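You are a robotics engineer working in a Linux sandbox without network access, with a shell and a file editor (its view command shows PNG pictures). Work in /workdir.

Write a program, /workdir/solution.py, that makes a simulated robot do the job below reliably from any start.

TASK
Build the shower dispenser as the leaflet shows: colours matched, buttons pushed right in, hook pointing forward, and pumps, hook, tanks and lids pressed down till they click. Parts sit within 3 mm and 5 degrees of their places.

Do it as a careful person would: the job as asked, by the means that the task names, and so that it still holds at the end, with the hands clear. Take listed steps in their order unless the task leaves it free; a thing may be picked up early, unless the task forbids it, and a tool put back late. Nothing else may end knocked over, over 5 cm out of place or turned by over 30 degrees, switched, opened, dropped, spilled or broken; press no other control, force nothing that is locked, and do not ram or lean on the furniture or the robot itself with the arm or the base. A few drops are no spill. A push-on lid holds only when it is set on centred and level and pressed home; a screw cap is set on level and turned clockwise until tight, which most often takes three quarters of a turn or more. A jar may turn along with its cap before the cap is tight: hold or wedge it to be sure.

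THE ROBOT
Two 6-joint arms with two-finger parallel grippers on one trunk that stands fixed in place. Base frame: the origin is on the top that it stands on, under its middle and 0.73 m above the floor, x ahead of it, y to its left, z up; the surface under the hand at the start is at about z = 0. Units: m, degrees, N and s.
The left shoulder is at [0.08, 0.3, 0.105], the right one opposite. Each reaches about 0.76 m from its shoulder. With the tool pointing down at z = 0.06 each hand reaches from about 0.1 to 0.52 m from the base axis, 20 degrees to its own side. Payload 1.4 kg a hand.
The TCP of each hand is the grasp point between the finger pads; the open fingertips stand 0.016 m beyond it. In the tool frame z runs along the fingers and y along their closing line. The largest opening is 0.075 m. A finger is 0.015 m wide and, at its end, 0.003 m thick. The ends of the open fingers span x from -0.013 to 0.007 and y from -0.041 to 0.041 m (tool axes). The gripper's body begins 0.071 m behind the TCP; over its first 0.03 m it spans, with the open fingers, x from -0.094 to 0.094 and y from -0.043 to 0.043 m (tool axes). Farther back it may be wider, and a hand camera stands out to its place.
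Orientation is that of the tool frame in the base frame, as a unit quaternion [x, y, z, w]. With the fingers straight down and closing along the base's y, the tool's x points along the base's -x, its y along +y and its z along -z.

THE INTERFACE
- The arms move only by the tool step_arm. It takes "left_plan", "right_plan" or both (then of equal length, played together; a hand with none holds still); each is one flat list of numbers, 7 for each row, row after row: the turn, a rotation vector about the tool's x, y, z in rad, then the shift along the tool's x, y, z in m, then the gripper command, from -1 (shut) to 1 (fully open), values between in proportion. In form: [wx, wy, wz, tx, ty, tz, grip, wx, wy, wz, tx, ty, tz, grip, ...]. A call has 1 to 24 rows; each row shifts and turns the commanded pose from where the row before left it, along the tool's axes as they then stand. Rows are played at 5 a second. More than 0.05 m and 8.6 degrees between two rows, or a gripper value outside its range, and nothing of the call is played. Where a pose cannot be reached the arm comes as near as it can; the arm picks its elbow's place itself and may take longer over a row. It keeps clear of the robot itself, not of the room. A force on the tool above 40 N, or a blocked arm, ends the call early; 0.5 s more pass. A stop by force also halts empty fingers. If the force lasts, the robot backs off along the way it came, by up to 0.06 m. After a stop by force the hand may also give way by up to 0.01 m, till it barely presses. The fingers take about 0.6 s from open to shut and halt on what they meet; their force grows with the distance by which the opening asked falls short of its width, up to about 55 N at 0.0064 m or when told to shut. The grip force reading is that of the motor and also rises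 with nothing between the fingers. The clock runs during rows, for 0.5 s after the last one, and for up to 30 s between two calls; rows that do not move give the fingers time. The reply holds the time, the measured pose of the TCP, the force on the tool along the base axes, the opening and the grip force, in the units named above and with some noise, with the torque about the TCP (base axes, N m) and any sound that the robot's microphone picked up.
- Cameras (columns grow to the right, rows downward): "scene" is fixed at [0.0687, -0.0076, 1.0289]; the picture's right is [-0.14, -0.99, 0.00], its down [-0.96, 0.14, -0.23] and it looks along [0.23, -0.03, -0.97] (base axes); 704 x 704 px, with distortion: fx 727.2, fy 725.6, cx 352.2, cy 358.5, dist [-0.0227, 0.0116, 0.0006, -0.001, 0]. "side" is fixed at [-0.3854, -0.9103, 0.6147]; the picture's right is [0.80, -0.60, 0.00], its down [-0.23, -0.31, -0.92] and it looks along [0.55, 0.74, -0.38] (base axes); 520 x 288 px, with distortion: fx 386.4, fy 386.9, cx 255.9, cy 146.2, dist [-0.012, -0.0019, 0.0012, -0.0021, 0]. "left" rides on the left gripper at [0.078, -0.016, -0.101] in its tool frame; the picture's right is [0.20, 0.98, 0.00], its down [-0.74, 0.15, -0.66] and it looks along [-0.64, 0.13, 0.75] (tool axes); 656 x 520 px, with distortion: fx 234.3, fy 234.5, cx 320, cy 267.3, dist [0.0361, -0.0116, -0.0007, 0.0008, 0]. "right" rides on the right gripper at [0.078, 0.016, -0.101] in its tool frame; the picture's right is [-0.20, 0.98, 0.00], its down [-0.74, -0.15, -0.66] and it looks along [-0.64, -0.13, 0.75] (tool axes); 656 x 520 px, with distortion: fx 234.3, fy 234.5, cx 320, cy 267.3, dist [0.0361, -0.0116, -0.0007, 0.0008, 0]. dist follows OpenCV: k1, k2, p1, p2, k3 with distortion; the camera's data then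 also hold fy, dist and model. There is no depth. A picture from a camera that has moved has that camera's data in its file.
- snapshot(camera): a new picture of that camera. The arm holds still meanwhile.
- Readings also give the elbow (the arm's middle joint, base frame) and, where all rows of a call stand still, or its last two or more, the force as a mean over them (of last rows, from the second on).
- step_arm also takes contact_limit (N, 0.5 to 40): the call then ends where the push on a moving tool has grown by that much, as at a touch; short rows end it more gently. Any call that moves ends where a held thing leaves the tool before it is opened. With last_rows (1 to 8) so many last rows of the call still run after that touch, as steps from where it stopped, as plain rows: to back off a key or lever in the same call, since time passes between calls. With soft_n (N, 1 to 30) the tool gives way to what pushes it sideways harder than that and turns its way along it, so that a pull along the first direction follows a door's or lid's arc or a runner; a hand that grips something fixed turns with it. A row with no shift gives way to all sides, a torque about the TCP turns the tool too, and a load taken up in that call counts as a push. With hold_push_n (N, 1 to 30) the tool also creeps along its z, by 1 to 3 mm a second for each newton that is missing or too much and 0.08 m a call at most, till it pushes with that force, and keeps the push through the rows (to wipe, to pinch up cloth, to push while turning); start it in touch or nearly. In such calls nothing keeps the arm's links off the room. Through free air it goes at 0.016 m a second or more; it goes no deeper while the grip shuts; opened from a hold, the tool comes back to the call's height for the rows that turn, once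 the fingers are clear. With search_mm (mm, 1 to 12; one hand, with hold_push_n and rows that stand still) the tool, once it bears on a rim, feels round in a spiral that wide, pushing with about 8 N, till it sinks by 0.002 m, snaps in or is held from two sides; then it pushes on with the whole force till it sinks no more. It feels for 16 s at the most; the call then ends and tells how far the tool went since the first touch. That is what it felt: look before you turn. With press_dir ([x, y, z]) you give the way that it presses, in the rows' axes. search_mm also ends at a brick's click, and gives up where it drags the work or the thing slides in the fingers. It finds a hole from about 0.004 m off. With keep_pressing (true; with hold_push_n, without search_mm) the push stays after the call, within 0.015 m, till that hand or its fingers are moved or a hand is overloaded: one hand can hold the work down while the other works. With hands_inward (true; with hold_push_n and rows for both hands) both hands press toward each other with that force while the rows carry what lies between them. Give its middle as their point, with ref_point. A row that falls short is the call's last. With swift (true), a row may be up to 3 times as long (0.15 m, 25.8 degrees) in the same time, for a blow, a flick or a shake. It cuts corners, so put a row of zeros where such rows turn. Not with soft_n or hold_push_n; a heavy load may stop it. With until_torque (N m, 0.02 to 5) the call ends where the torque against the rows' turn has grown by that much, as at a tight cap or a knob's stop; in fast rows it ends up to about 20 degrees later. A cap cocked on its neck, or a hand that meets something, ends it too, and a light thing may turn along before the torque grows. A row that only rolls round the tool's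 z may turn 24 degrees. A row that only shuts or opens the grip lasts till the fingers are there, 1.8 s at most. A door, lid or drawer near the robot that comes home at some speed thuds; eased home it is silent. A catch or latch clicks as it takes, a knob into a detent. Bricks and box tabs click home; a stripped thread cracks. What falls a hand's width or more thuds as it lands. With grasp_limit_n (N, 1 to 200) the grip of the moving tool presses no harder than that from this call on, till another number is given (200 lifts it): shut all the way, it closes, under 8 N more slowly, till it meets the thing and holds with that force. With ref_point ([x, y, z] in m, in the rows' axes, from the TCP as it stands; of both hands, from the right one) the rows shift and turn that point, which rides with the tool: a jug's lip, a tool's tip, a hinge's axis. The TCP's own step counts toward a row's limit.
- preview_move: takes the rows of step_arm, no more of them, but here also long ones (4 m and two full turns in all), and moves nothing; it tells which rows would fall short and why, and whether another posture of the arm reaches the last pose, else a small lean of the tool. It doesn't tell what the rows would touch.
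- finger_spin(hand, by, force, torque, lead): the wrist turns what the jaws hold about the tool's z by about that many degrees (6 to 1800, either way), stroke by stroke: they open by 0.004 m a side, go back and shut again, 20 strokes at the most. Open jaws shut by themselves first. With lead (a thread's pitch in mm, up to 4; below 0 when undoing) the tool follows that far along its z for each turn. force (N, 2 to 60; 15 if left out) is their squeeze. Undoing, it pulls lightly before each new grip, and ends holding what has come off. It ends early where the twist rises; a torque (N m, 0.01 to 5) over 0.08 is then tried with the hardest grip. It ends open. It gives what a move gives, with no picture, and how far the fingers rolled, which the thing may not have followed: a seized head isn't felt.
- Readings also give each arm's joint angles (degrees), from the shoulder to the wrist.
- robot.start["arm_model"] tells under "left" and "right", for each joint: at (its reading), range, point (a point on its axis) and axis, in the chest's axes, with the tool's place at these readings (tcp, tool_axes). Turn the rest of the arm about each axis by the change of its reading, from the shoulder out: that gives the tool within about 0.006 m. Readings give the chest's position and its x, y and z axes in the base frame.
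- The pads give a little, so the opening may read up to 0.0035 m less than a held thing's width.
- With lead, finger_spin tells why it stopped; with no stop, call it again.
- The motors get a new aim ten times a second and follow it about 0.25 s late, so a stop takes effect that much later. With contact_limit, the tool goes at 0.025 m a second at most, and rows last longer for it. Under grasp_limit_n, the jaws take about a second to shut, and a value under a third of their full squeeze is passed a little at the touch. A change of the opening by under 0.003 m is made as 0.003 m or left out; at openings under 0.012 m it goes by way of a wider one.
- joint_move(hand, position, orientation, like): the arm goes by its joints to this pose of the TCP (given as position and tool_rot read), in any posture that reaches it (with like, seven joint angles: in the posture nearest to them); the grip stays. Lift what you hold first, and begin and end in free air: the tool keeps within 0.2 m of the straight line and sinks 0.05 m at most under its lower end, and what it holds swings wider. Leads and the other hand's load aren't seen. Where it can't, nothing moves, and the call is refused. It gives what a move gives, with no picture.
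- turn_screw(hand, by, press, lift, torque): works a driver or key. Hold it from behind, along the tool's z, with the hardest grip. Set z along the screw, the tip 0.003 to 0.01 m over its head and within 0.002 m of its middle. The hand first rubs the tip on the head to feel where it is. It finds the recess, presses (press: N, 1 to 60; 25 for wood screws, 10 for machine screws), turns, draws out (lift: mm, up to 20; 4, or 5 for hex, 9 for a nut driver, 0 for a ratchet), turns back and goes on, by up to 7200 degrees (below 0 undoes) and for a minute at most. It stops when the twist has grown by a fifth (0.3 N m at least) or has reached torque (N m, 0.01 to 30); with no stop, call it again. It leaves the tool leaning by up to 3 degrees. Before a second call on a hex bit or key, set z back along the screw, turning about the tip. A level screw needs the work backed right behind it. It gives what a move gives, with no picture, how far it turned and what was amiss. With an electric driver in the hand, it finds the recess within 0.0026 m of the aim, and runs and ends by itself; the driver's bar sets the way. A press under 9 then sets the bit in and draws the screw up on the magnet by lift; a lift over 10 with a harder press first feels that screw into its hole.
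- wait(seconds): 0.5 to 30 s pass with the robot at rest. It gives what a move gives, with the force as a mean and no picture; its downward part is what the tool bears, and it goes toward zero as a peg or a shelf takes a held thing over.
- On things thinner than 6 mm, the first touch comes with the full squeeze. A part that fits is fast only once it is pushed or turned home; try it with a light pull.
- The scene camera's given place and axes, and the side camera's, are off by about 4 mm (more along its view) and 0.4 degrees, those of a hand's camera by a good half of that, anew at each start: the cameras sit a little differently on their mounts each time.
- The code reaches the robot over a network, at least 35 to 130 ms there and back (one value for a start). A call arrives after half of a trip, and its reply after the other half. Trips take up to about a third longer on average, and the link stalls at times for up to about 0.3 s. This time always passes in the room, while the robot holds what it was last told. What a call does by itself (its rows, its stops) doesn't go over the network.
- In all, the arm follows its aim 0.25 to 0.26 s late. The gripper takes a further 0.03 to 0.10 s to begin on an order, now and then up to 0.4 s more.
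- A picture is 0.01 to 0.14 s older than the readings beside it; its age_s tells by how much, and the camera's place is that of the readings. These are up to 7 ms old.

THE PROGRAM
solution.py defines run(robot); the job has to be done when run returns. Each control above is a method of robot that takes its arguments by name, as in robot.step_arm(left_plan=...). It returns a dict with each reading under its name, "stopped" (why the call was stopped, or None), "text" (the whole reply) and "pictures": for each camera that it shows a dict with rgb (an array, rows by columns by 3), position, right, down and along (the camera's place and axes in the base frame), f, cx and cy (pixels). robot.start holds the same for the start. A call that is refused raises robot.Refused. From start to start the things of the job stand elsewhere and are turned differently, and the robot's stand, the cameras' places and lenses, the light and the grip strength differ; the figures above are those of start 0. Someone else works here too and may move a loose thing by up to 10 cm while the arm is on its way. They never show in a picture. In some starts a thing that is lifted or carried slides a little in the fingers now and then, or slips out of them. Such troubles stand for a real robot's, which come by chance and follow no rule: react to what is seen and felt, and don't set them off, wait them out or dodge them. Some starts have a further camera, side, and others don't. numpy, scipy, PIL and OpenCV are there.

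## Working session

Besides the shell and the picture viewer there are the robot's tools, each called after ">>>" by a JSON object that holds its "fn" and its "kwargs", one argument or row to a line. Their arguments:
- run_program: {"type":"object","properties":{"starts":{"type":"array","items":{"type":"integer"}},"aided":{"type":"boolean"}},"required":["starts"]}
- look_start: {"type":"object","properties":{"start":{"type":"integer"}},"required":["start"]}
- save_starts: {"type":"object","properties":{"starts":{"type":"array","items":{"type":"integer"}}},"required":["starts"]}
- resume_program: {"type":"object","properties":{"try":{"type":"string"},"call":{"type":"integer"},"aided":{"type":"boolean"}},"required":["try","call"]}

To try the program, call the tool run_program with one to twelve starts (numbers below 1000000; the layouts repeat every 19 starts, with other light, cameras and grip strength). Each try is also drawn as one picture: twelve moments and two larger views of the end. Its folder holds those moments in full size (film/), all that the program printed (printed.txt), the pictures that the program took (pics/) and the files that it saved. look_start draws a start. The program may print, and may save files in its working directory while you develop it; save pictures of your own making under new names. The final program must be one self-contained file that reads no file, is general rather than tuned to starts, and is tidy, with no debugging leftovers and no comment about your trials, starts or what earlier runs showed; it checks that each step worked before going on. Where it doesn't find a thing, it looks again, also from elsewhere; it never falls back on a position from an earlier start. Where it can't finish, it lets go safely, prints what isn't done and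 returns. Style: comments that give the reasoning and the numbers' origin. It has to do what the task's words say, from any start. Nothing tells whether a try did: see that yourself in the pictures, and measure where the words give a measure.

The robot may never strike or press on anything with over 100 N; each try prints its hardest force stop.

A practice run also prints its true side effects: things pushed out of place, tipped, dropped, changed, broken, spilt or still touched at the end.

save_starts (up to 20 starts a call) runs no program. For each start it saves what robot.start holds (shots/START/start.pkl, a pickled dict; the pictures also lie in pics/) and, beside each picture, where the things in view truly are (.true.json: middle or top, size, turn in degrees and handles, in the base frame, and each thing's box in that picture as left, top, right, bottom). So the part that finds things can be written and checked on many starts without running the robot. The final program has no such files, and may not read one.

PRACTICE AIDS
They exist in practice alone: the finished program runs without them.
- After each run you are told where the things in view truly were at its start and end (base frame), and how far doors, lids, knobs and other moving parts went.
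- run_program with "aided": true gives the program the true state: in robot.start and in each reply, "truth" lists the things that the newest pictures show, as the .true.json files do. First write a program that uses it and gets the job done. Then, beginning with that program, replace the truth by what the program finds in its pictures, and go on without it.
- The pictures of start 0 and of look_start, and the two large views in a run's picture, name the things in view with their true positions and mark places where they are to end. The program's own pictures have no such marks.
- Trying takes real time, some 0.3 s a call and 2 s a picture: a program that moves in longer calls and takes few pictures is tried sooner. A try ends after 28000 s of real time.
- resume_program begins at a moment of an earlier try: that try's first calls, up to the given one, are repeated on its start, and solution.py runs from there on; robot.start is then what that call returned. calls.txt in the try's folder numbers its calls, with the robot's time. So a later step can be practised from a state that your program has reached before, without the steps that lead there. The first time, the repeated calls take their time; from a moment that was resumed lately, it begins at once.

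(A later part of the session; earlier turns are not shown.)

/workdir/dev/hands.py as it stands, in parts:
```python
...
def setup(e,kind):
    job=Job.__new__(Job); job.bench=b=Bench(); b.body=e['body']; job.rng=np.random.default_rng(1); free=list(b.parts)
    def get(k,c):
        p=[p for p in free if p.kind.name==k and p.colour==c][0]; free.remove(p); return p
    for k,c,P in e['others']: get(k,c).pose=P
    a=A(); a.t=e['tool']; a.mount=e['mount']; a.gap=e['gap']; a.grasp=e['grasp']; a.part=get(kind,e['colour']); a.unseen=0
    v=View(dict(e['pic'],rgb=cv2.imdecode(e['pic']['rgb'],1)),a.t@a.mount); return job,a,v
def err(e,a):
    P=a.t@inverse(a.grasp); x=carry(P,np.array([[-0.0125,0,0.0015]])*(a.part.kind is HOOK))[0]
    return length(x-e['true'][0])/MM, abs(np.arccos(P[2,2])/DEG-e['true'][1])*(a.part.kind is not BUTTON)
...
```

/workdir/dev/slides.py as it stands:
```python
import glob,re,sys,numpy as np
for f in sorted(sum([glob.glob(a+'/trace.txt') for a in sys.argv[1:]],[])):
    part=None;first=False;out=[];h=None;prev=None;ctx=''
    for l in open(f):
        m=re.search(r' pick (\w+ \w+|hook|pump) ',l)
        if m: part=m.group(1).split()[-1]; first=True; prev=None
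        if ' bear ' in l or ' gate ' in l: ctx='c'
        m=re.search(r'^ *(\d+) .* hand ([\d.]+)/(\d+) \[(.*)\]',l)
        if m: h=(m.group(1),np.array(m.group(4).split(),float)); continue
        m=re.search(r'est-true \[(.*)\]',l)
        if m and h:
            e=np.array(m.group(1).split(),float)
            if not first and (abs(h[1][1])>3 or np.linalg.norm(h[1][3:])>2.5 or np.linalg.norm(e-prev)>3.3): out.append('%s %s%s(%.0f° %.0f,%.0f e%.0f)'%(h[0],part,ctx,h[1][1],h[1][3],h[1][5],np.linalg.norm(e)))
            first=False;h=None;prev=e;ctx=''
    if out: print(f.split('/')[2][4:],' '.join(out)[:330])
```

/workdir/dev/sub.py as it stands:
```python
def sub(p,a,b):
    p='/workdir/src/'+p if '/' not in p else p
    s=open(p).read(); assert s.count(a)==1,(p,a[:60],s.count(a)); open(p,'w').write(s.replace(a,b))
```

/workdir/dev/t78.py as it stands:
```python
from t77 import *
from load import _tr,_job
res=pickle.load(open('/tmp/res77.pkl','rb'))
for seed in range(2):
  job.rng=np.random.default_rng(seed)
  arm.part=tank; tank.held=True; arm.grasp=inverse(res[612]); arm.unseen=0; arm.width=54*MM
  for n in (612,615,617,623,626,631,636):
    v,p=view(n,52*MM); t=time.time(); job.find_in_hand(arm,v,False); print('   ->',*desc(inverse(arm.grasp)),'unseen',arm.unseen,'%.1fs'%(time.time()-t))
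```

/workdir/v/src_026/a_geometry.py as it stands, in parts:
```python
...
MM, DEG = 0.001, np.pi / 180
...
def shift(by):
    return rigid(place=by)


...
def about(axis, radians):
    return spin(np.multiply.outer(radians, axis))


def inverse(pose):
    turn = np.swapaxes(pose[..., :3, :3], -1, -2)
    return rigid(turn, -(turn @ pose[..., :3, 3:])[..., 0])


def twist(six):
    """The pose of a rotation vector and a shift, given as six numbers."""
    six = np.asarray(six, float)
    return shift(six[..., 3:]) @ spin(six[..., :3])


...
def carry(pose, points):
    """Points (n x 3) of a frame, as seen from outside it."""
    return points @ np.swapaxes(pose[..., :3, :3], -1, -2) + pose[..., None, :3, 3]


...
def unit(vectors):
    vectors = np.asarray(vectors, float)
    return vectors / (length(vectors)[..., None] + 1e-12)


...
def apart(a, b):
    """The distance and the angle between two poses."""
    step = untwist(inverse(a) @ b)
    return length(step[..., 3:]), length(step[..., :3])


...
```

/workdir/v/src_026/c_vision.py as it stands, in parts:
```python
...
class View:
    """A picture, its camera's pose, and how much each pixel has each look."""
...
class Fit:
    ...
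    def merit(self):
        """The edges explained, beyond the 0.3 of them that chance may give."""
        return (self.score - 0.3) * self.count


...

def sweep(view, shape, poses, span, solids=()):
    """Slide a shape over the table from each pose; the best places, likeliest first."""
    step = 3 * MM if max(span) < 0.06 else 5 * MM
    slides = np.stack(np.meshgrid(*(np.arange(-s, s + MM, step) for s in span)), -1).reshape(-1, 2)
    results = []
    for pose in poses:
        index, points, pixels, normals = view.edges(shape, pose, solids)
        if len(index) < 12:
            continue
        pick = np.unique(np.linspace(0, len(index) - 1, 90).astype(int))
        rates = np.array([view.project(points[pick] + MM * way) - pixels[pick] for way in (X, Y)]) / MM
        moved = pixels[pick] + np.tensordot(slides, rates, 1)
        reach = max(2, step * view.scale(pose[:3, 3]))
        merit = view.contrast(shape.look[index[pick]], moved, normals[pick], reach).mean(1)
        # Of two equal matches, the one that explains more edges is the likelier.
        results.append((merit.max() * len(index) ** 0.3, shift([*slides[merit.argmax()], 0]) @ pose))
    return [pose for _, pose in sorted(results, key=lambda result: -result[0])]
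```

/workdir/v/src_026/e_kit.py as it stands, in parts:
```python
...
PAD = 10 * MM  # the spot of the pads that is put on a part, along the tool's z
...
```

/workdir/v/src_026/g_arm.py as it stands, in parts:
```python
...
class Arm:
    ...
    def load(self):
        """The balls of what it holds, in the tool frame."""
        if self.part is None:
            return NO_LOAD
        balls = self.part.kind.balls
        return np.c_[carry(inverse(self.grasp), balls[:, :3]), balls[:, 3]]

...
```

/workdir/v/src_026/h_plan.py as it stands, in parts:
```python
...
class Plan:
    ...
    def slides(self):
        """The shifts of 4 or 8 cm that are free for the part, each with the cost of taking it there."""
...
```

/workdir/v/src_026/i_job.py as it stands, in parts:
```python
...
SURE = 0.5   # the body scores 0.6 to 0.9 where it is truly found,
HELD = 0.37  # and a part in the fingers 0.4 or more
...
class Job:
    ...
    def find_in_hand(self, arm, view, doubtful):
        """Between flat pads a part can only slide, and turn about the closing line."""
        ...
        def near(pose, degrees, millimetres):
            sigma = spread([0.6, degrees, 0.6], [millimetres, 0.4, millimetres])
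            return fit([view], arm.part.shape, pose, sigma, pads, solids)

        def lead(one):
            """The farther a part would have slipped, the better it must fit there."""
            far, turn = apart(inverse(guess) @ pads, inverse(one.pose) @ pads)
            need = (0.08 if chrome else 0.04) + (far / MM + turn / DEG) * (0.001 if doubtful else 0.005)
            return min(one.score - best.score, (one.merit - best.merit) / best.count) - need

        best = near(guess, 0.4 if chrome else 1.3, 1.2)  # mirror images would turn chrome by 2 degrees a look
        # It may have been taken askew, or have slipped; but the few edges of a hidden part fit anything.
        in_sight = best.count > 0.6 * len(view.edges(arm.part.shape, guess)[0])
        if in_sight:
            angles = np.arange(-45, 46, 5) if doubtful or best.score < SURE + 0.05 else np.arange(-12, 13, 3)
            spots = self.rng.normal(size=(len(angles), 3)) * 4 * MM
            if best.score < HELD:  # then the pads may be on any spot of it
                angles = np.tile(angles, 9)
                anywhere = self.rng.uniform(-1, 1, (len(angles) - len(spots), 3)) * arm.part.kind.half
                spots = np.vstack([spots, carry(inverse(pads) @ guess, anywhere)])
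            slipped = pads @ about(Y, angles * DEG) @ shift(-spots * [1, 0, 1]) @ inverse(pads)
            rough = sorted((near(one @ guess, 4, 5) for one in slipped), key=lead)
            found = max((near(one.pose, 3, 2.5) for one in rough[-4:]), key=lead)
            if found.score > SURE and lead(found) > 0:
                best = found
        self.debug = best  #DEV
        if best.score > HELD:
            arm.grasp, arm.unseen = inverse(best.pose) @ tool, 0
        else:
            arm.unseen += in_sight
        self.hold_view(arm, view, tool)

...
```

```bash
cd /workdir/dev; cat > hands2.py <<'E'
"""hands2.py KIND step : after a made-up large swivel"""
from hands import *
def one(x):
    kind,e,seed=x; job,a,v=setup(e,kind); rng=np.random.default_rng(seed)
    g0=a.grasp; job.find_in_hand(a,v,False); g=a.grasp; r0=(*err(e,a),job.debug.score,job.debug.count); t=time.process_time()
    s=np.r_[0,rng.uniform(30,100)*rng.choice([-1,1])*DEG,0,unit(rng.normal(size=3)*[1,0,1])*rng.uniform(0,0.7)*a.part.kind.half.min()]
    g1=a.grasp=g@shift(PAD*Z)@twist(s)@shift(-PAD*Z); job.find_in_hand(a,v,False)
    P,Q=inverse(g),inverse(a.grasp); d=min((apart(P@tw,Q) for tw in a.part.kind.twins),key=lambda d:d[1])
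    return e['id'],r0,(d[0]/MM,d[1]/DEG,job.debug.score,a.unseen,apart(g1,a.grasp)[1]/DEG),time.process_time()-t
if __name__=='__main__':
  cv2.setNumThreads(1)
  for kind in sys.argv[2:]:
    E=pickle.load(open(f'hands_{kind}.pkl','rb')); E=E[::max(1,len(E)//int(sys.argv[1]))]
    with Pool(2) as P: res=P.map(one,[(kind,e,i) for i,e in enumerate(E)],1)
    a=np.array([r[1] for r in res]); b=np.array([r[2] for r in res]); ok=(b[:,0]<3)&(b[:,1]<6)
    print(kind,len(res),'found %d, unseen %d, false %d'%(ok.sum(),(~ok&(b[:,3]>0)).sum(),(~ok&(b[:,3]==0)).sum()),'cpu %.1f'%np.mean([r[3] for r in res]),
      '| false (true score/count -> score):',' '.join('%.2f/%d>%.2f'%(x[2],x[3],y[2]) for x,y,o in zip(a,b,ok) if not o and y[3]==0)[:330])
E
time python3 hands2.py 24 tank lid button pump hook
```

```text
tank 31 found 9, unseen 18, false 4 cpu 7.8 | false (true score/count -> score): 0.61/132>0.56 0.66/41>0.25 0.57/132>0.61 0.90/103>0.52
lid 35 found 2, unseen 1, false 32 cpu 1.7 | false (true score/count -> score): 0.92/44>0.74 0.80/50>0.54 0.88/46>0.80 0.50/50>0.59 0.82/35>0.17 0.77/33>0.24 0.77/50>0.12 0.82/50>0.62 0.88/44>0.10 0.89/44>0.85 0.90/42>0.90 0.89/44>0.68 0.89/43>0.07 0.91/44>0.02 0.88/44>0.61 0.89/43>0.78 0.91/33>0.90 0.91/44>0.16 0.92/44>0.65 0.93/44>0.93 0.91/44>0.84 0.92/44>0.16 0.89/44>0.62 0.86/42>0.76 0.73/52>0.42 0.73/
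button 47 found 4, unseen 3, false 40 cpu 3.1 | false (true score/count -> score): 0.80/43>0.39 0.77/27>0.77 0.80/29>0.52 0.81/39>0.68 0.94/40>0.45 0.78/41>0.77 0.80/41>0.52 0.73/26>0.72 0.81/42>0.51 0.83/41>0.86 0.61/40>0.71 0.88/51>0.75 0.84/40>0.66 0.80/42>0.80 0.90/29>0.83 0.75/29>0.79 0.88/42>0.50 0.77/42>0.72 0.75/32>0.70 0.75/42>0.63 0.80/43>0.48 0.77/38>0.52 0.86/43>0.56 0.76/37>0.71 0.86/51>0.66 0.95/
pump 30 found 14, unseen 12, false 4 cpu 5.0 | false (true score/count -> score): 0.77/66>0.51 0.84/65>0.60 0.83/64>0.50 0.81/67>0.51
hook 26 found 0, unseen 17, false 9 cpu 4.3 | false (true score/count -> score): 0.61/62>0.40 0.81/62>0.74 0.64/63>0.50 0.82/46>0.77 0.59/62>0.70 0.66/86>0.62 0.40/59>0.39 0.57/63>0.59 0.53/71>0.62
real	7m12.727s
user	13m58.980s
sys	0m2.500s
```

```bash
cd /workdir/dev; python3 slides.py '../runs/023_*' '../runs/024_*' '../runs/027_*' | cut -c1-260; grep -h "left the tool" ../runs/02[1-47]_*/trace.txt | grep TROUBLE | wc -l; grep -l "left the tool" ../runs/02[1-47]_*/trace.txt
```

```text
start58 198 button(1° -0,-0 e1) 387 tank(-5° 1,3 e0) 470 tank(0° -0,0 e2) 523 lid(-0° -0,0 e5) 530 lidc(1° 2,-2 e2) 585 lid(-4° 1,-4 e3) 621 lid(2° 0,-2 e6) 715 lid(1° -0,0 e4) 736 lid(0° 0,-0 e3) 756 lid(0° 1,-1 e3)
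start61 50 pump(-0° 0,-1 e1) 238 button(1° 0,-1 e2) 452 hook(-1° -0,-0 e3) 776 lid(-0° 0,0 e4) 870 lid(1° 0,-0 e4)
start68 586 lid(-0° -0,1 e6) 602 lid(-0° -0,0 e5)
start75 281 button(-1° -2,4 e5) 311 button(6° 1,1 e4) 329 buttonc(-0° -1,-1 e6) 431 tank(-0° 0,-0 e1)
start80 50 pump(0° 0,-0 e1) 134 pump(-0° -0,0 e1) 317 hook(1° 0,1 e2) 422 tank(-0° -0,0 e3) 532 lid(0° 1,-1 e3) 650 lid(0° 1,-1 e4) 793 lid(-2° -3,4 e3)
start81 590 lid(-0° -0,1 e3) 609 lid(-0° 0,-0 e4) 735 lid(1° -0,0 e5) 740 lid(-0° 1,-0 e6) 748 lidc(2° -1,1 e7) 835 lid(-1° 0,-0 e0) 851 lid(-1° -1,2 e8) 958 lid(-1° 0,-0 e12) 976 lid(-1° -1,-0 e3)
start82 523 tank(-3° -4,2 e1) 586 tank(-0° 2,3 e1) 689 lid(21° 2,3 e1)
start83 644 lid(-0° -1,1 e2) 663 lid(-0° -0,0 e3) 779 lid(-2° -2,4 e3)
start84 50 pump(0° -1,1 e2) 224 button(-1° 2,-4 e2) 266 button(-3° 0,-1 e2) 273 button(3° 0,0 e1) 377 tank(-0° 0,-0 e1) 566 lid(-0° 0,-0 e9) 604 lid(-0° -1,1 e2) 608 lid(4° -3,0 e1)
start85 712 lid(-0° -0,0 e3) 731 lid(0° 1,-1 e4) 745 lid(-0° -1,3 e3) 904 lid(-0° -1,1 e4)
start86 395 tank(-0° -0,-0 e1) 503 tank(-0° 0,-0 e2) 528 tank(0° 4,6 e1) 630 lid(-0° 1,-3 e2)
start87 112 pump(-0° 0,0 e2) 617 lid(-0° -0,0 e4) 637 lid(1° 1,-2 e4) 764 lid(0° 0,-0 e15) 782 lid(0° 0,-1 e4)
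start58 202 button(0° -0,0 e1) 469 tank(0° 0,0 e46) 474 tank(0° 0,0 e42) 478 tank(0° 0,0 e43) 483 tank(1° -0,23 e26) 486 tank(0° -0,0 e26)
start61 50 pump(-0° 0,-0 e1) 428 tank(0° -0,0 e4)
start68 131 pump(-0° -0,0 e2)
start80 523 hook(-0° 0,-0 e2) 649 tank(0° -0,0 e3)
start85 437 hook(-1° -1,0 e2) 540 tank(1° -1,-1 e1)
start86 232 button(-0° 1,-1 e1) 362 tank(0° 0,0 e1) 462 tank(-0° 0,-0 e3)
start87 112 pump(-0° -0,-0 e3) 476 hook(0° -1,1 e3) 641 tank(-0° 4,3 e1)
start88 240 button(-0° -0,1 e3) 244 button(-19° 3,-6 e6) 251 button(12° -1,6 e3) 584 lidc(4° -0,-0 e1)
start89 225 buttonc(14° -1,2 e4) 259 button(-4° 0,-1 e1) 550 tank(-0° -0,-0 e1) 605 lid(0° 2,3 e1)
start90 84 pump(1° 0,-0 e2) 382 tank(1° 1,1 e3) 479 tank(0° -0,0 e2) 620 lid(0° -0,-0 e2)
start91 134 tank(0° 0,0 e26) 141 tank(4° 14,12 e7) 143 tank(8° -0,6 e1) 503 tank(-1° 2,4 e1)
start1004 48 pump(0° -0,0 e1) 179 button(3° 0,-1 e2) 303 hook(-6° -5,4 e4) 368 tank(-1° 1,4 e2)
start1009 171 button(-0° 0,-0 e5) 189 button(-1° 2,-3 e5) 322 hook(-1° 3,3 e1) 508 tank(-4° 1,-2 e3) 510 tank(3° 2,1 e2)
start1012 429 tank(0° 2,-4 e1)
start1013 395 hook(0° 3,3 e3) 499 hook(-0° 0,0 e8)
start1014 290 button(-3° 0,-0 e1) 412 tank(0° -0,-0 e2) 416 tank(1° 1,-2 e3)
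start1015 51 pump(-0° -0,0 e2) 462 hook(-6° -2,-1 e3) 473 hook(-0° -0,0 e2) 490 hook(3° -2,-0 e1) 539 tank(3° -4,4 e6) 545 tank(-1° 5,-4 e1) 689 tank(2° -2,-2 e12) 779 tank(-0° -0,-0 e13)
start1016 388 hook(0° -0,1 e2)
start1017 356 tank(0° 0,0 e0) 457 tank(-3° 0,0 e2)
start1018 109 pump(0° -0,0 e3)
start1023 49 pump(0° -0,0 e2) 393 tank(22° 10,6 e1)
start1047 419 tank(-4° -1,-2 e1)
2
../runs/023_start86/trace.txt
../runs/027_start1009/trace.txt
```

```bash
cd /workdir/dev; cat tr.sh; ./tr.sh 024_start58 452 490 | cut -c1-170 | grep -v "glide\|reg " ; echo; ./tr.sh 024_start91 120 146 | cut -c1-170| grep -v "glide\|reg "
```

```text
#!/bin/bash
# tr.sh RUN [from] [to] : compact trace
awk -v a=${2:-0} -v b=${3:-99999} '{if ($1 ~ /^[0-9]+$/) n=$1} n+0>=a && n+0<=b' /workdir/runs/$1/trace.txt | grep -v "TEXT head pan" | grep -v "reg .* True" | grep -v "review .* lost \[\] missing \[\]" | sed -E 's/^ *([0-9]+) +[0-9.]+ /\1 /; s/ +/ /g; s/\[ /[/g; s/ \]/]/g; s/\. / /g; s/\.\]/]/g; s/ [0-9.]+s / /; s/ [0-9.]+s$//' | cut -c1-220
453 fingers 61.0 -> 61.1 0.0
454 HOME green tank true [8 -51 110] tilt 0 yaw -90.0, est-true [-0.5 -0 -0.5]
454 ADVANCE ['blue tank']
457 pick blue tank [103 -162 39] up[-1 0 0.01] cost 3.6 right lean 20 w54 true [102 -161 39] tilt 90 yaw -5.0, est-true [1 -0.8 -0.3]
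457 pick blue tank [103 -162 39] up[-1 0 0.01] cost 3.6 right lean 20 w54 true [102 -161 39] tilt 90 yaw -5.0, est-true [1 -0.8 -0.3]
460 pick blue tank [103 -161 38] up[-1 0 0] cost 3.0 right lean 20 w54 true [102 -161 39] tilt 90 yaw -5.0, est-true [1 -0.3 -0.6]
462 settle x2 0.5 [0.04 0.26 -0.08 0.70 0.52 1.77]
464 fingers 0.0 -> 53.0 57.7
466 hand 0.75/123 [0.48 -24.52 0.85 1.93 0.28 7.38] gap 53.3
466 true [106 -160 80] tilt 65 yaw 173.0, est-true [-0.2 -0.6 -0.3]
466 place stage [-100 160 39] up[-1 0 0] lean 5
469 hand 0.15/123 [0.00 0.00 0.00 0.00 -0.00 0.00] gap 53.4
469 true [-85 159 62] tilt 55 yaw 5.0, est-true [-4.8 -0.2 45.7]
473 TROUBLE the right arm is held up 
474 hand 0.26/121 [0.00 0.00 0.00 0.00 -0.00 0.00] gap 53.4
474 true [-91 160 59] tilt 62 yaw 7.0, est-true [-11.3 0.8 40.9]
474 place stage [70 -190 39] up[-1 0 0] lean 5
478 hand 0.27/121 [0.00 0.00 0.00 0.00 -0.00 0.00] gap 53.4
478 true [74 -179 59] tilt 63 yaw 100.0, est-true [-2.8 -12 41]
482 TROUBLE the right arm is held up 
483 hand 0.50/124 [-0.18 0.84 -0.09 -0.11 -0.29 22.67] gap 53.0
483 true [70 -162 66] tilt 91 yaw -132.0, est-true [0.1 -26.3 -0.9]
483 place stage [-70 -190 39] up[-1 0 0] lean 4
486 hand 0.50/124 [-0.13 0.16 -0.05 -0.05 -0.03 0.04] gap 53.0
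486 true [-58 -211 73] tilt 90 yaw 29.0, est-true [-12.4 22.4 -0.7]
489 fingers 61.0 -> 61.1 0.0
490 ADVANCE ['blue tank']

120 HOME pump true [8 12 55] tilt 0 yaw 142.0, est-true [-0.5 1 0]
120 ADVANCE ['pump']
123 pick pump [53 -148 24] up[-1 -0 -0] cost 6.1 right lean 20 w24 true [53 -148 24] tilt 90 yaw -102.0, est-true [0.1 0.1 -0.2]
123 unblock pump 6.1
123 pick pump [53 -148 24] up[-1 -0 -0] cost 6.1 right lean 20 w24 true [53 -148 24] tilt 90 yaw -102.0, est-true [0.1 0.1 -0.2]
123 pick pump [53 -148 24] up[-1 -0 -0] cost 3.9 right lean 10 w24 true [53 -148 24] tilt 90 yaw -102.0, est-true [0.1 0.1 -0.2]
123 pick blue tank [124 -197 39] up[-1 -0 -0] cost 1.0 right lean 40 w54 true [124 -197 39] tilt 90 yaw 2.0, est-true [-0.4 -0.1 -0]
123 pick blue tank [124 -197 39] up[-1 -0 -0] cost 1.0 right lean 40 w54 true [124 -197 39] tilt 90 yaw 2.0, est-true [-0.4 -0.1 -0]
126 pick blue tank [124 -199 38] up[-1 -0 0] cost 0.4 right lean 40 w54 true [124 -197 39] tilt 90 yaw 2.0, est-true [0.5 -2.2 -0.9]
127 settle x1 0.4 [0.09 0.14 0.21 0.06 -0.38 0.38]
129 fingers 0.0 -> 53.0 57.2
131 hand 0.09/62 [0.00 0.00 0.00 0.00 -0.00 0.00] gap 53.4
131 true [121 -197 71] tilt 77 yaw 1.0, est-true [2.2 -1.9 24.2]
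131 place stage [-20 220 39] up[-1 0 0] lean 40
134 hand 0.11/62 [0.00 0.00 0.00 0.00 -0.00 0.00] gap 53.4
134 true [-23 215 67] tilt 76 yaw 60.0, est-true [0.8 2.4 25.6]
138 TROUBLE the right arm is held up 
139 hand 0.11/62 [0.00 0.00 0.00 0.00 -0.00 0.00] gap 53.4
139 true [-21 217 69] tilt 77 yaw 57.0, est-true [1.1 2 24.8]
139 place stage [-100 -0 39] up[-1 0 0] lean 40
141 hand 0.55/64 [-0.79 4.26 0.86 13.83 0.52 11.86] gap 53.0
141 true [-100 -4 86] tilt 78 yaw 57.0, est-true [-1.5 -1.3 6.6]
141 place stage [-100 -0 39] up[-1 0 0] lean 44
143 hand 0.68/61 [0.33 7.82 -0.13 -0.00 0.06 6.09] gap 53.0
143 true [-101 -2 69] tilt 81 yaw 88.0, est-true [-0 0.5 0.9]
143 place stage [-100 -0 59] up[0 0 1] lean 38
146 hand 0.67/60 [0.12 0.11 0.07 0.10 0.04 -0.15] gap 53.0
146 true [-102 0 118] tilt 0 yaw 180.0, est-true [0.2 0.6 1.6]
```

```bash
cd /workdir/dev; (for k in tank lid button pump hook; do BIG=1 python3 hands.py $k 3; done) 2>&1 | cut -c1-400; cat sub.py
```

```text
tank 21 err [1.03 1.66] tilt [0.32 1.02] score [0.57 0.59 0.68] count [ 50. 116.] cpu 7.6
 off: 
 slides found 0.71; scores of the missed [0.19 0.33 0.66]
lid 12 err [0.84 1.48] tilt [0.8  1.82] score [0.55 0.73 0.9 ] count [42.2 44. ] cpu 1.1
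 off: 
 slides found 0.67; scores of the missed [0.67 0.74 0.82]
button 16 err [1.24 2.45] tilt [0. 0.] score [0.73 0.76 0.8 ] count [29. 42.] cpu 2.9
 off: 
 slides found 0.62; scores of the missed [0.43 0.69 0.83]
pump 20 err [1.65 2.07] tilt [0.34 0.98] score [0.67 0.69 0.79] count [41.8 65.5] cpu 3.5
 off: 
 slides found 0.95; scores of the missed [0.87 0.87 0.87]
hook 61 err [1.51 4.08] tilt [0.65 3.22] score [0.3  0.46 0.58] count [60. 66.] cpu 3.9
 off: 20.31:355(9,0,0.51) 21.57:331(3,7,0.72) 22.80:369(5,4,0.55) 22.80:445(31,57,0.22) 22.80:455(31,57,0.33) 22.80:471(30,57,0.29)
 slides found 0.23; scores of the missed [0.3  0.52 0.67]
def sub(p,a,b):
    p='/workdir/src/'+p if '/' not in p else p
    s=open(p).read(); assert s.count(a)==1,(p,a[:60],s.count(a)); open(p,'w').write(s.replace(a,b))
```

```bash
cd /workdir/dev; python3 - <<'E'
from sub import sub
sub('c_vision.py','''def sweep(view, shape, poses, span, solids=()):
    """Slide a shape over the table from each pose; the best places, likeliest first."""''','''def sweep(view, shape, poses, span, solids=(), ways=(X, Y)):
    """Slide a shape along two ways from each pose; the best places, likeliest first."""''')
sub('c_vision.py','for way in (X, Y)]) / MM','for way in ways]) / MM')
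sub('c_vision.py','shift([*slides[merit.argmax()], 0]) @ pose','shift(slides[merit.argmax()] @ ways) @ pose')
sub('i_job.py','''            far, turn = apart(inverse(guess) @ pads, inverse(one.pose) @ pads)
            need = (0.08 if chrome else 0.04) + (far / MM + turn / DEG) * (0.001 if doubtful else 0.005)
            return min(one.score - best.score, (one.merit - best.merit) / best.count) - need
''','''            far, turn = apart(inverse(guess) @ pads, inverse(one.pose) @ pads)
            slip = far / MM + turn / DEG
            need = (0.08 if chrome else 0.04) + 0.001 * slip + 0.004 * min(slip, 30) * (not doubtful)
            return min(one.score - best.score, (one.merit - best.merit) / best.count) - need

        def slipped(degrees, spots):
            return pads @ about(Y, degrees * DEG) @ shift(-spots * [1, 0, 1]) @ inverse(pads) @ guess
''')
sub('i_job.py','''            spots = self.rng.normal(size=(len(angles), 3)) * 4 * MM
            if best.score < HELD:  # then the pads may be on any spot of it
                angles = np.tile(angles, 9)
                anywhere = self.rng.uniform(-1, 1, (len(angles) - len(spots), 3)) * arm.part.kind.half
                spots = np.vstack([spots, carry(inverse(pads) @ guess, anywhere)])
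            slipped = pads @ about(Y, angles * DEG) @ shift(-spots * [1, 0, 1]) @ inverse(pads)
            rough = sorted((near(one @ guess, 4, 5) for one in slipped), key=lead)
            found = max((near(one.pose, 3, 2.5) for one in rough[-4:]), key=lead)
''','''            starts = list(slipped(angles, self.rng.normal(size=(len(angles), 3)) * 4 * MM))
            if best.score < SURE + 0.05:  # it may have swung right down, with the pads on any spot of it
                spots = carry(inverse(pads) @ guess, self.rng.uniform(-1, 1, (400, 3)) * arm.part.kind.half)
                starts += sweep(view, arm.part.shape, slipped(np.linspace(-120, 120, 400), spots),
                                (15 * MM, 15 * MM), solids, pads[:3, [0, 2]].T)[:25]
            rough = sorted((near(one, 4, 5) for one in starts), key=lead)
            found = max((near(one.pose, 3, 2.5) for one in rough[-4:]), key=lead)
''')
E
cat load.py | head -20; python3 t78.py | head -8;  python3 looks.py ../runs/024_start58 469 474 478 483 486 | grep -v reg; python3 looks.py ../runs/024_start91 131 134 139 141| grep -v reg
```

```text
import glob,os,pickle,json,time,sys
_src=''.join(open(f).read() for f in sorted(glob.glob('/workdir/src/*.py')))
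open('/tmp/core_%d.py'%os.getuid(),'w').write(_src)
exec(compile(_src,'/tmp/core_%d.py'%os.getuid(),'exec'))
from mont import mont
np.set_printoptions(suppress=True,linewidth=170,precision=2)
def read_pose(r,h): return rigid(Rotation.from_quat(r[h+'_tool_rot']).as_matrix(),r[h+'_position'])
def overlay(view,items,s=2,crop=None,solids=(),gamma=0.8):
    im=cv2.resize((255*(view.rgb/255)**gamma).astype(np.uint8),None,fx=s,fy=s,interpolation=cv2.INTER_CUBIC); U=[]
    for k,(sh,T) in enumerate(items):
        _,_,px,_=view.edges(sh,T,solids); U.append(px)
        for u in px: cv2.circle(im,tuple(np.round(((u+.5)*s-.5)*16).astype(int)),14,(255,0,0) if k==0 else (255,255,0),-1,cv2.LINE_AA,4)
    if crop and len(U[0]):
        c=(U[0].min(0)+U[0].max(0))/2*s; x,y=np.clip(c-crop/2,0,np.array(im.shape[1::-1])-crop).astype(int); im=im[y:y+crop,x:x+crop]
    return im
def sixs(v): return '['+' '.join('%6.2f'%a for a in np.r_[v[:3]/DEG,v[3:]/MM])+']'
def tracing():
    """call as: exec(tracing())"""
    return "import rec,load,glob\nexec(open('/workdir/dev/trace.py').read(),vars(load))\nfrom load import *\nfrom load import _tr,_job"
 612    0.0   hand 0.80/53 [-0.07  0.03  0.00  0.00 -0.00 -0.04] gap 52.0
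   -> pad at [ 2.1 -0.2 32. ] angle 127 unseen 0 0.3s
 615    0.0   hand 0.74/134 [-0.42 80.61  3.35 15.99  0.45  9.20] gap 52.0
   -> pad at [11.9 -0.1 47.6] angle -152 unseen 0 2.5s
 617    0.0   hand 0.74/134 [ 0.05 -0.48  0.20 -0.09 -0.07  0.21] gap 52.0
   -> pad at [11.7 -0.  47.8] angle -152 unseen 0 0.5s
 623    0.0   hand 0.74/104 [-0.01  0.49 -0.24  0.04 -0.06 -0.02] gap 52.0
   -> pad at [11.7  0.  47.8] angle -152 unseen 0 0.4s
 469    0.0   hand 0.81/136 [-2.31 -38.64 -1.51  6.64  1.20 38.34] gap 53.4
 469    0.0     true [-85. 159.  62.] tilt 55 yaw 5.0, est-true [-0.  -0.3  0.3]
 474    0.0   hand 0.81/130 [-2.57 -28.29 -0.45 12.30  1.29 35.60] gap 53.4
 474    0.0     true [-91. 160.  59.] tilt 62 yaw 7.0, est-true [-0.7  0.   0.2]
 478    0.0   hand 0.81/130 [-2.26 -28.24 -0.39 12.36  1.13 35.56] gap 53.4
 478    0.0     true [  74. -179.   59.] tilt 63 yaw 100.0, est-true [-0.6 -0.9  0.5]
 483    0.0   hand 0.91/128 [-0.92  0.64 -0.17 25.55  0.27 23.73] gap 53.0
 483    0.0     true [  70. -162.   66.] tilt 91 yaw -132.0, est-true [ 0.3 -0.6 -0.1]
 486    0.0   hand 0.91/128 [-0.71 -0.49 -0.25 25.78  0.27  1.08] gap 53.0
 486    0.0     true [ -58. -211.   73.] tilt 90 yaw 29.0, est-true [ 0.1  0.2 -0.5]
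 131    0.0   hand 0.56/52 [-0.54 13.56  0.92 15.68  0.61 16.26] gap 53.4
 131    0.0     true [ 121. -197.   71.] tilt 77 yaw 1.0, est-true [ 0.3 -1.6 -1.4]
 134    0.0   hand 0.67/60 [-0.33 12.38  0.87 15.40  0.56 15.68] gap 53.4
 134    0.0     true [-23. 215.  67.] tilt 76 yaw 60.0, est-true [-0.5  0.4  0.9]
 139    0.0   hand 0.67/52 [-0.02 13.00  0.79 15.49  0.50 16.41] gap 53.4
 139    0.0     true [-21. 217.  69.] tilt 77 yaw 57.0, est-true [-0.2  0.6 -0.7]
 141    0.0   hand 0.65/61 [-0.09 11.64  0.97 15.17  0.37 15.84] gap 53.0
 141    0.0     true [-100.   -4.   86.] tilt 78 yaw 57.0, est-true [-0.6 -0.2  1. ]
```

```bash
cd /workdir/dev; (for k in tank lid button pump hook; do BIG=1 python3 hands.py $k 3; done; python3 hands2.py 24 tank lid button pump hook | cut -c1-200) 2>&1 | cut -c1-400
```

```text
tank 21 err [1.03 1.66] tilt [0.32 1.02] score [0.57 0.59 0.68] count [ 50. 116.] cpu 3.2
 off: 
 slides found 0.76; scores of the missed [0.27 0.35 0.61]
lid 12 err [0.84 1.48] tilt [0.8  1.82] score [0.55 0.73 0.9 ] count [42.2 44. ] cpu 1.3
 off: 
 slides found 0.67; scores of the missed [0.67 0.74 0.82]
button 16 err [1.24 2.45] tilt [0. 0.] score [0.73 0.76 0.8 ] count [29. 42.] cpu 1.7
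 off: 
 slides found 0.75; scores of the missed [0.36 0.69 0.86]
pump 20 err [1.65 2.07] tilt [0.34 0.98] score [0.67 0.69 0.79] count [41.8 65.5] cpu 2.3
 off: 
 slides found 0.90; scores of the missed [0.82 0.84 0.86]
hook 61 err [1.51 4.34] tilt [0.64 3.38] score [0.35 0.47 0.6 ] count [59. 65.] cpu 2.8
 off: 20.31:355(9,0,0.51) 21.57:331(3,7,0.72) 22.80:369(5,4,0.56) 22.80:387(5,3,0.55) 22.80:445(40,48,0.69) 22.80:455(31,57,0.33) 22.80:471(30,57,0.29)
 slides found 0.21; scores of the missed [0.3  0.52 0.67]
tank 31 found 25, unseen 4, false 2 cpu 2.6 | false (true score/count -> score): 0.66/41>0.25 0.57/132>0.51
lid 35 found 15, unseen 0, false 20 cpu 0.9 | false (true score/count -> score): 0.92/44>0.74 0.50/50>0.58 0.82/35>0.17 0.77/33>0.24 0.77/50>0.12 0.82/50>0.62 0.88/44>0.10 0.89/44>0.90 0.89/43>0.07 0.
button 47 found 20, unseen 0, false 27 cpu 1.5 | false (true score/count -> score): 0.77/27>0.77 0.78/41>0.77 0.73/26>0.66 0.83/41>0.86 0.61/40>0.69 0.88/51>0.75 0.80/42>0.81 0.90/29>0.84 0.75/29>0.84
pump 30 found 30, unseen 0, false 0 cpu 1.8 | false (true score/count -> score): 
hook 26 found 6, unseen 7, false 13 cpu 1.9 | false (true score/count -> score): 0.61/62>0.71 0.59/62>0.65 0.64/72>0.80 0.58/62>0.67 0.82/46>0.88 0.59/62>0.70 0.56/51>0.73 0.40/59>0.39 0.79/41>0.82 0.
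```

```bash
cd /workdir/dev; python3 - <<'E'
from sub import sub
sub('i_job.py','''            if best.score < SURE + 0.05:  # it may have swung right down, with the pads on any spot of it
''','''            # It may even have swung right down, with the pads on any spot of it. Chrome fits too readily for that.
            if best.score < SURE + 0.05 and not chrome:
''')
E
cat > hands3.py <<'E'
"""hands3.py KIND.. : the false jumps when nothing has moved; pictures also dimmed/blurred"""
from hands import *
def one(x):
    kind,e,seed=x; out=[]
    for mode in (0,1):
        job,a,v=setup(e,kind); job.rng=np.random.default_rng(seed)
        if mode:
            rng=np.random.default_rng(seed); im=cv2.imdecode(e['pic']['rgb'],1).astype(np.float32)
            im=cv2.GaussianBlur(im,(0,0),1.5); im=im*0.6+70+rng.normal(size=im.shape)*5
            v=View(dict(e['pic'],rgb=np.clip(im,0,255).astype(np.uint8)),a.t@a.mount)
        e0=err(e,a); job.find_in_hand(a,v,False); out.append((*e0,*err(e,a),job.debug.score))
    return e['id'],out
if __name__=='__main__':
  cv2.setNumThreads(1)
  for kind in sys.argv[1:]:
    E=pickle.load(open(f'hands_{kind}.pkl','rb'))
    with Pool(2) as P: res=P.map(one,[(kind,e,i) for i,e in enumerate(E)],1)
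    for m in (0,1):
        print(kind,len(res),'score',np.round(np.percentile([r[1][m][4] for r in res],[10,50]),2),'jumps:',' '.join('%s(%.0f,%.0f>%.0f,%.0f %.2f)'%(r[0],*r[1][m]) for r in res if r[1][m][2]>r[1][m][0]+4 or r[1][m][3]>r[1][m][1]+7)[:400])
E
time python3 hands3.py tank lid button pump hook
```

```text
tank 61 score [0.58 0.69] jumps: 
tank 61 score [0.23 0.42] jumps: 
lid 35 score [0.75 0.89] jumps: 
lid 35 score [0.54 0.64] jumps: 
button 47 score [0.73 0.8 ] jumps: 
button 47 score [0.38 0.5 ] jumps: 
pump 59 score [0.7  0.79] jumps: 
pump 59 score [0.44 0.5 ] jumps: 
hook 181 score [0.45 0.57] jumps: 
hook 181 score [0.2  0.31] jumps: 
real	7m21.106s
user	14m20.197s
sys	0m6.964s
```

```bash
cd /workdir; grep -n "\.body\b\|BODY\b" src/*.py | cut -c1-170; grep -n "def spread" -A4 src/a_geometry.py; grep -n "def apart" -A6 src/a_geometry.py; sed -n 1,30p src/a_geometry.py
```

```text
src/f_bench.py:7:BODY, LEAFLET = body_shape(), leaflet_shape()
src/f_bench.py:27:        self.body, self.leaflet, self.clutter = None, None, []
src/f_bench.py:41:        return [box([-500, -900, -50], [900, 900, 0]), box(*BOARD, self.body)]
src/f_bench.py:47:            leaflet = box([0, -400, 0], [150, 400, 304], self.body @ shift(0.16 * X) @ LEAFLET_LEAN)
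src/f_bench.py:50:        return [box(*corners, self.body) for corners in body] + [leaflet] + POLE + STANDS + self.clutter
src/f_bench.py:59:        return placed(BODY, self.body) + [one for part in self.others(*without)
src/f_bench.py:64:        local = carry(inverse(self.body), np.atleast_2d(points))[:, :2] / MM
src/f_bench.py:73:        seats = [self.body @ shift(part.kind.seat + y * MM * Y) for y in columns]
src/f_bench.py:91:                fits += [fit([view], BODY, pose, spread([0.1, 0.1, 2], [4, 4, 3]))
src/f_bench.py:92:                         for pose in sweep(view, BODY, poses, (6 * MM, 6 * MM))[:1]]
src/f_bench.py:96:            self.body = shift(best.pose[:3, 3] * [1, 1, 0]) @ about(Z, heading)
src/f_bench.py:97:        return self.body is not None
src/f_bench.py:102:        shape = BODY.joined((part.shape, inverse(self.body) @ part.pose) for part in home)
src/f_bench.py:104:        return fit([view], shape, self.body, sigma, frame, rest)
src/f_bench.py:108:        poses = self.body @ shift(0.18 * X) @ about(Z, np.arange(-24, 25, 2) * DEG) @ LEAFLET_LEAN
src/f_bench.py:122:        middle = self.body[1, 3]
src/f_bench.py:155:        beyond = (carry(inverse(self.body) @ pose, part.shape.corners)[:, None, :2] / MM
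src/f_bench.py:158:            return self.body[:3, :3] @ [-X, -Y, X, Y][beyond.max(0).argmax()]
src/f_bench.py:209:        known = [(BODY, self.body)] + [(other.shape, other.pose) for other in self.others(part)]
src/f_bench.py:212:                poses = self.body @ shift(level * Z) @ kind.lying(rest, period, 10)
src/h_plan.py:128:        boxes, balls = self.boxes[2:] + keep_free + [box(*BEHIND, self.bench.body)], self.kind.balls
src/h_plan.py:131:        spots = carry(self.bench.body, grid * MM)
src/i_job.py:85:                best = found, self.bench.body @ inverse(found.pose) @ tool
src/i_job.py:93:            arm.learn(self.bench.body @ inverse(found.pose) @ best[1], found.weight)
src/i_job.py:152:        for q in self.viewpoints(arm, self.bench.body[:3, 3] + (DECK + 1) * MM * Z, 8, ALOFT):
src/i_job.py:176:        self.scene = view.pose = self.bench.body @ inverse(found.pose) @ view.pose
src/i_job.py:217:        fields = carry(bench.body, np.mgrid[-80:66:145, -300:301:150, 25:26].reshape(3, -1).T * MM)
src/i_job.py:472:        for view in self.look_at(carry(self.bench.body, np.array([[-60, BAY["pink"], 50]]) * MM)[0]):
src/i_job.py:487:        keep_free.append(box(*WORKSPACE, self.bench.body))
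src/i_job.py:538:            tanks = box([-20, -78, DECK], [35, 104, 170], self.bench.body)
src/i_job.py:542:                plan = Plan(self.bench, self.arms, part, [box(*WORKSPACE, self.bench.body)])
src/i_job.py:609:        for step in (self.recover, self.recover, self.park, self.park) if self.bench.body is not None else ():
105:def spread(degrees, millimetres):
106-    """Standard deviations of a pose, from one or three numbers of each kind."""
107-    return np.r_[np.broadcast_to(degrees, 3) * DEG, np.broadcast_to(millimetres, 3) * MM]
108-
109-
99:def apart(a, b):
100-    """The distance and the angle between two poses."""
101-    step = untwist(inverse(a) @ b)
102-    return length(step[..., 3:]), length(step[..., :3])
103-
104-
105-def spread(degrees, millimetres):
"""Builds the shower dispenser in the leaflet's order: pumps, buttons, hook, tanks, lids.

The arms' readings are off by far more than the parts have play, so the work is done by sight:

- Every thing has a small model of its edges, which is fitted to the pictures. The dispenser
  body is the landmark. Each picture of it corrects a running estimate of the arm's errors, and
  each picture of a held part tells how that lies in the fingers.
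- A planner picks the hand and the grasp. If no grasp fits both a part's place and its seat, the
  part is set down on the way and taken anew.
- A part is lined up over its seat, put in lightly, let go, looked at, and then pressed harder
  step by step until its catch is heard.
- A step that fails its check raises Trouble: the hand backs off, and the job looks and plans anew.

The numbers: sizes of the kit, its jig and the hand are measured from pictures; the arm's lengths
are those of its model; its friction and stiffness follow from its readings against its commands;
row lengths, force limits and sizes of errors come from the robot's description.
"""

import contextlib
import itertools
from dataclasses import dataclass

import cv2
import numpy as np
from scipy.sparse.csgraph import dijkstra
from scipy.spatial import ConvexHull
from scipy.spatial.transform import Rotation

MM, DEG = 0.001, np.pi / 180
X, Y, Z = np.eye(3)
```

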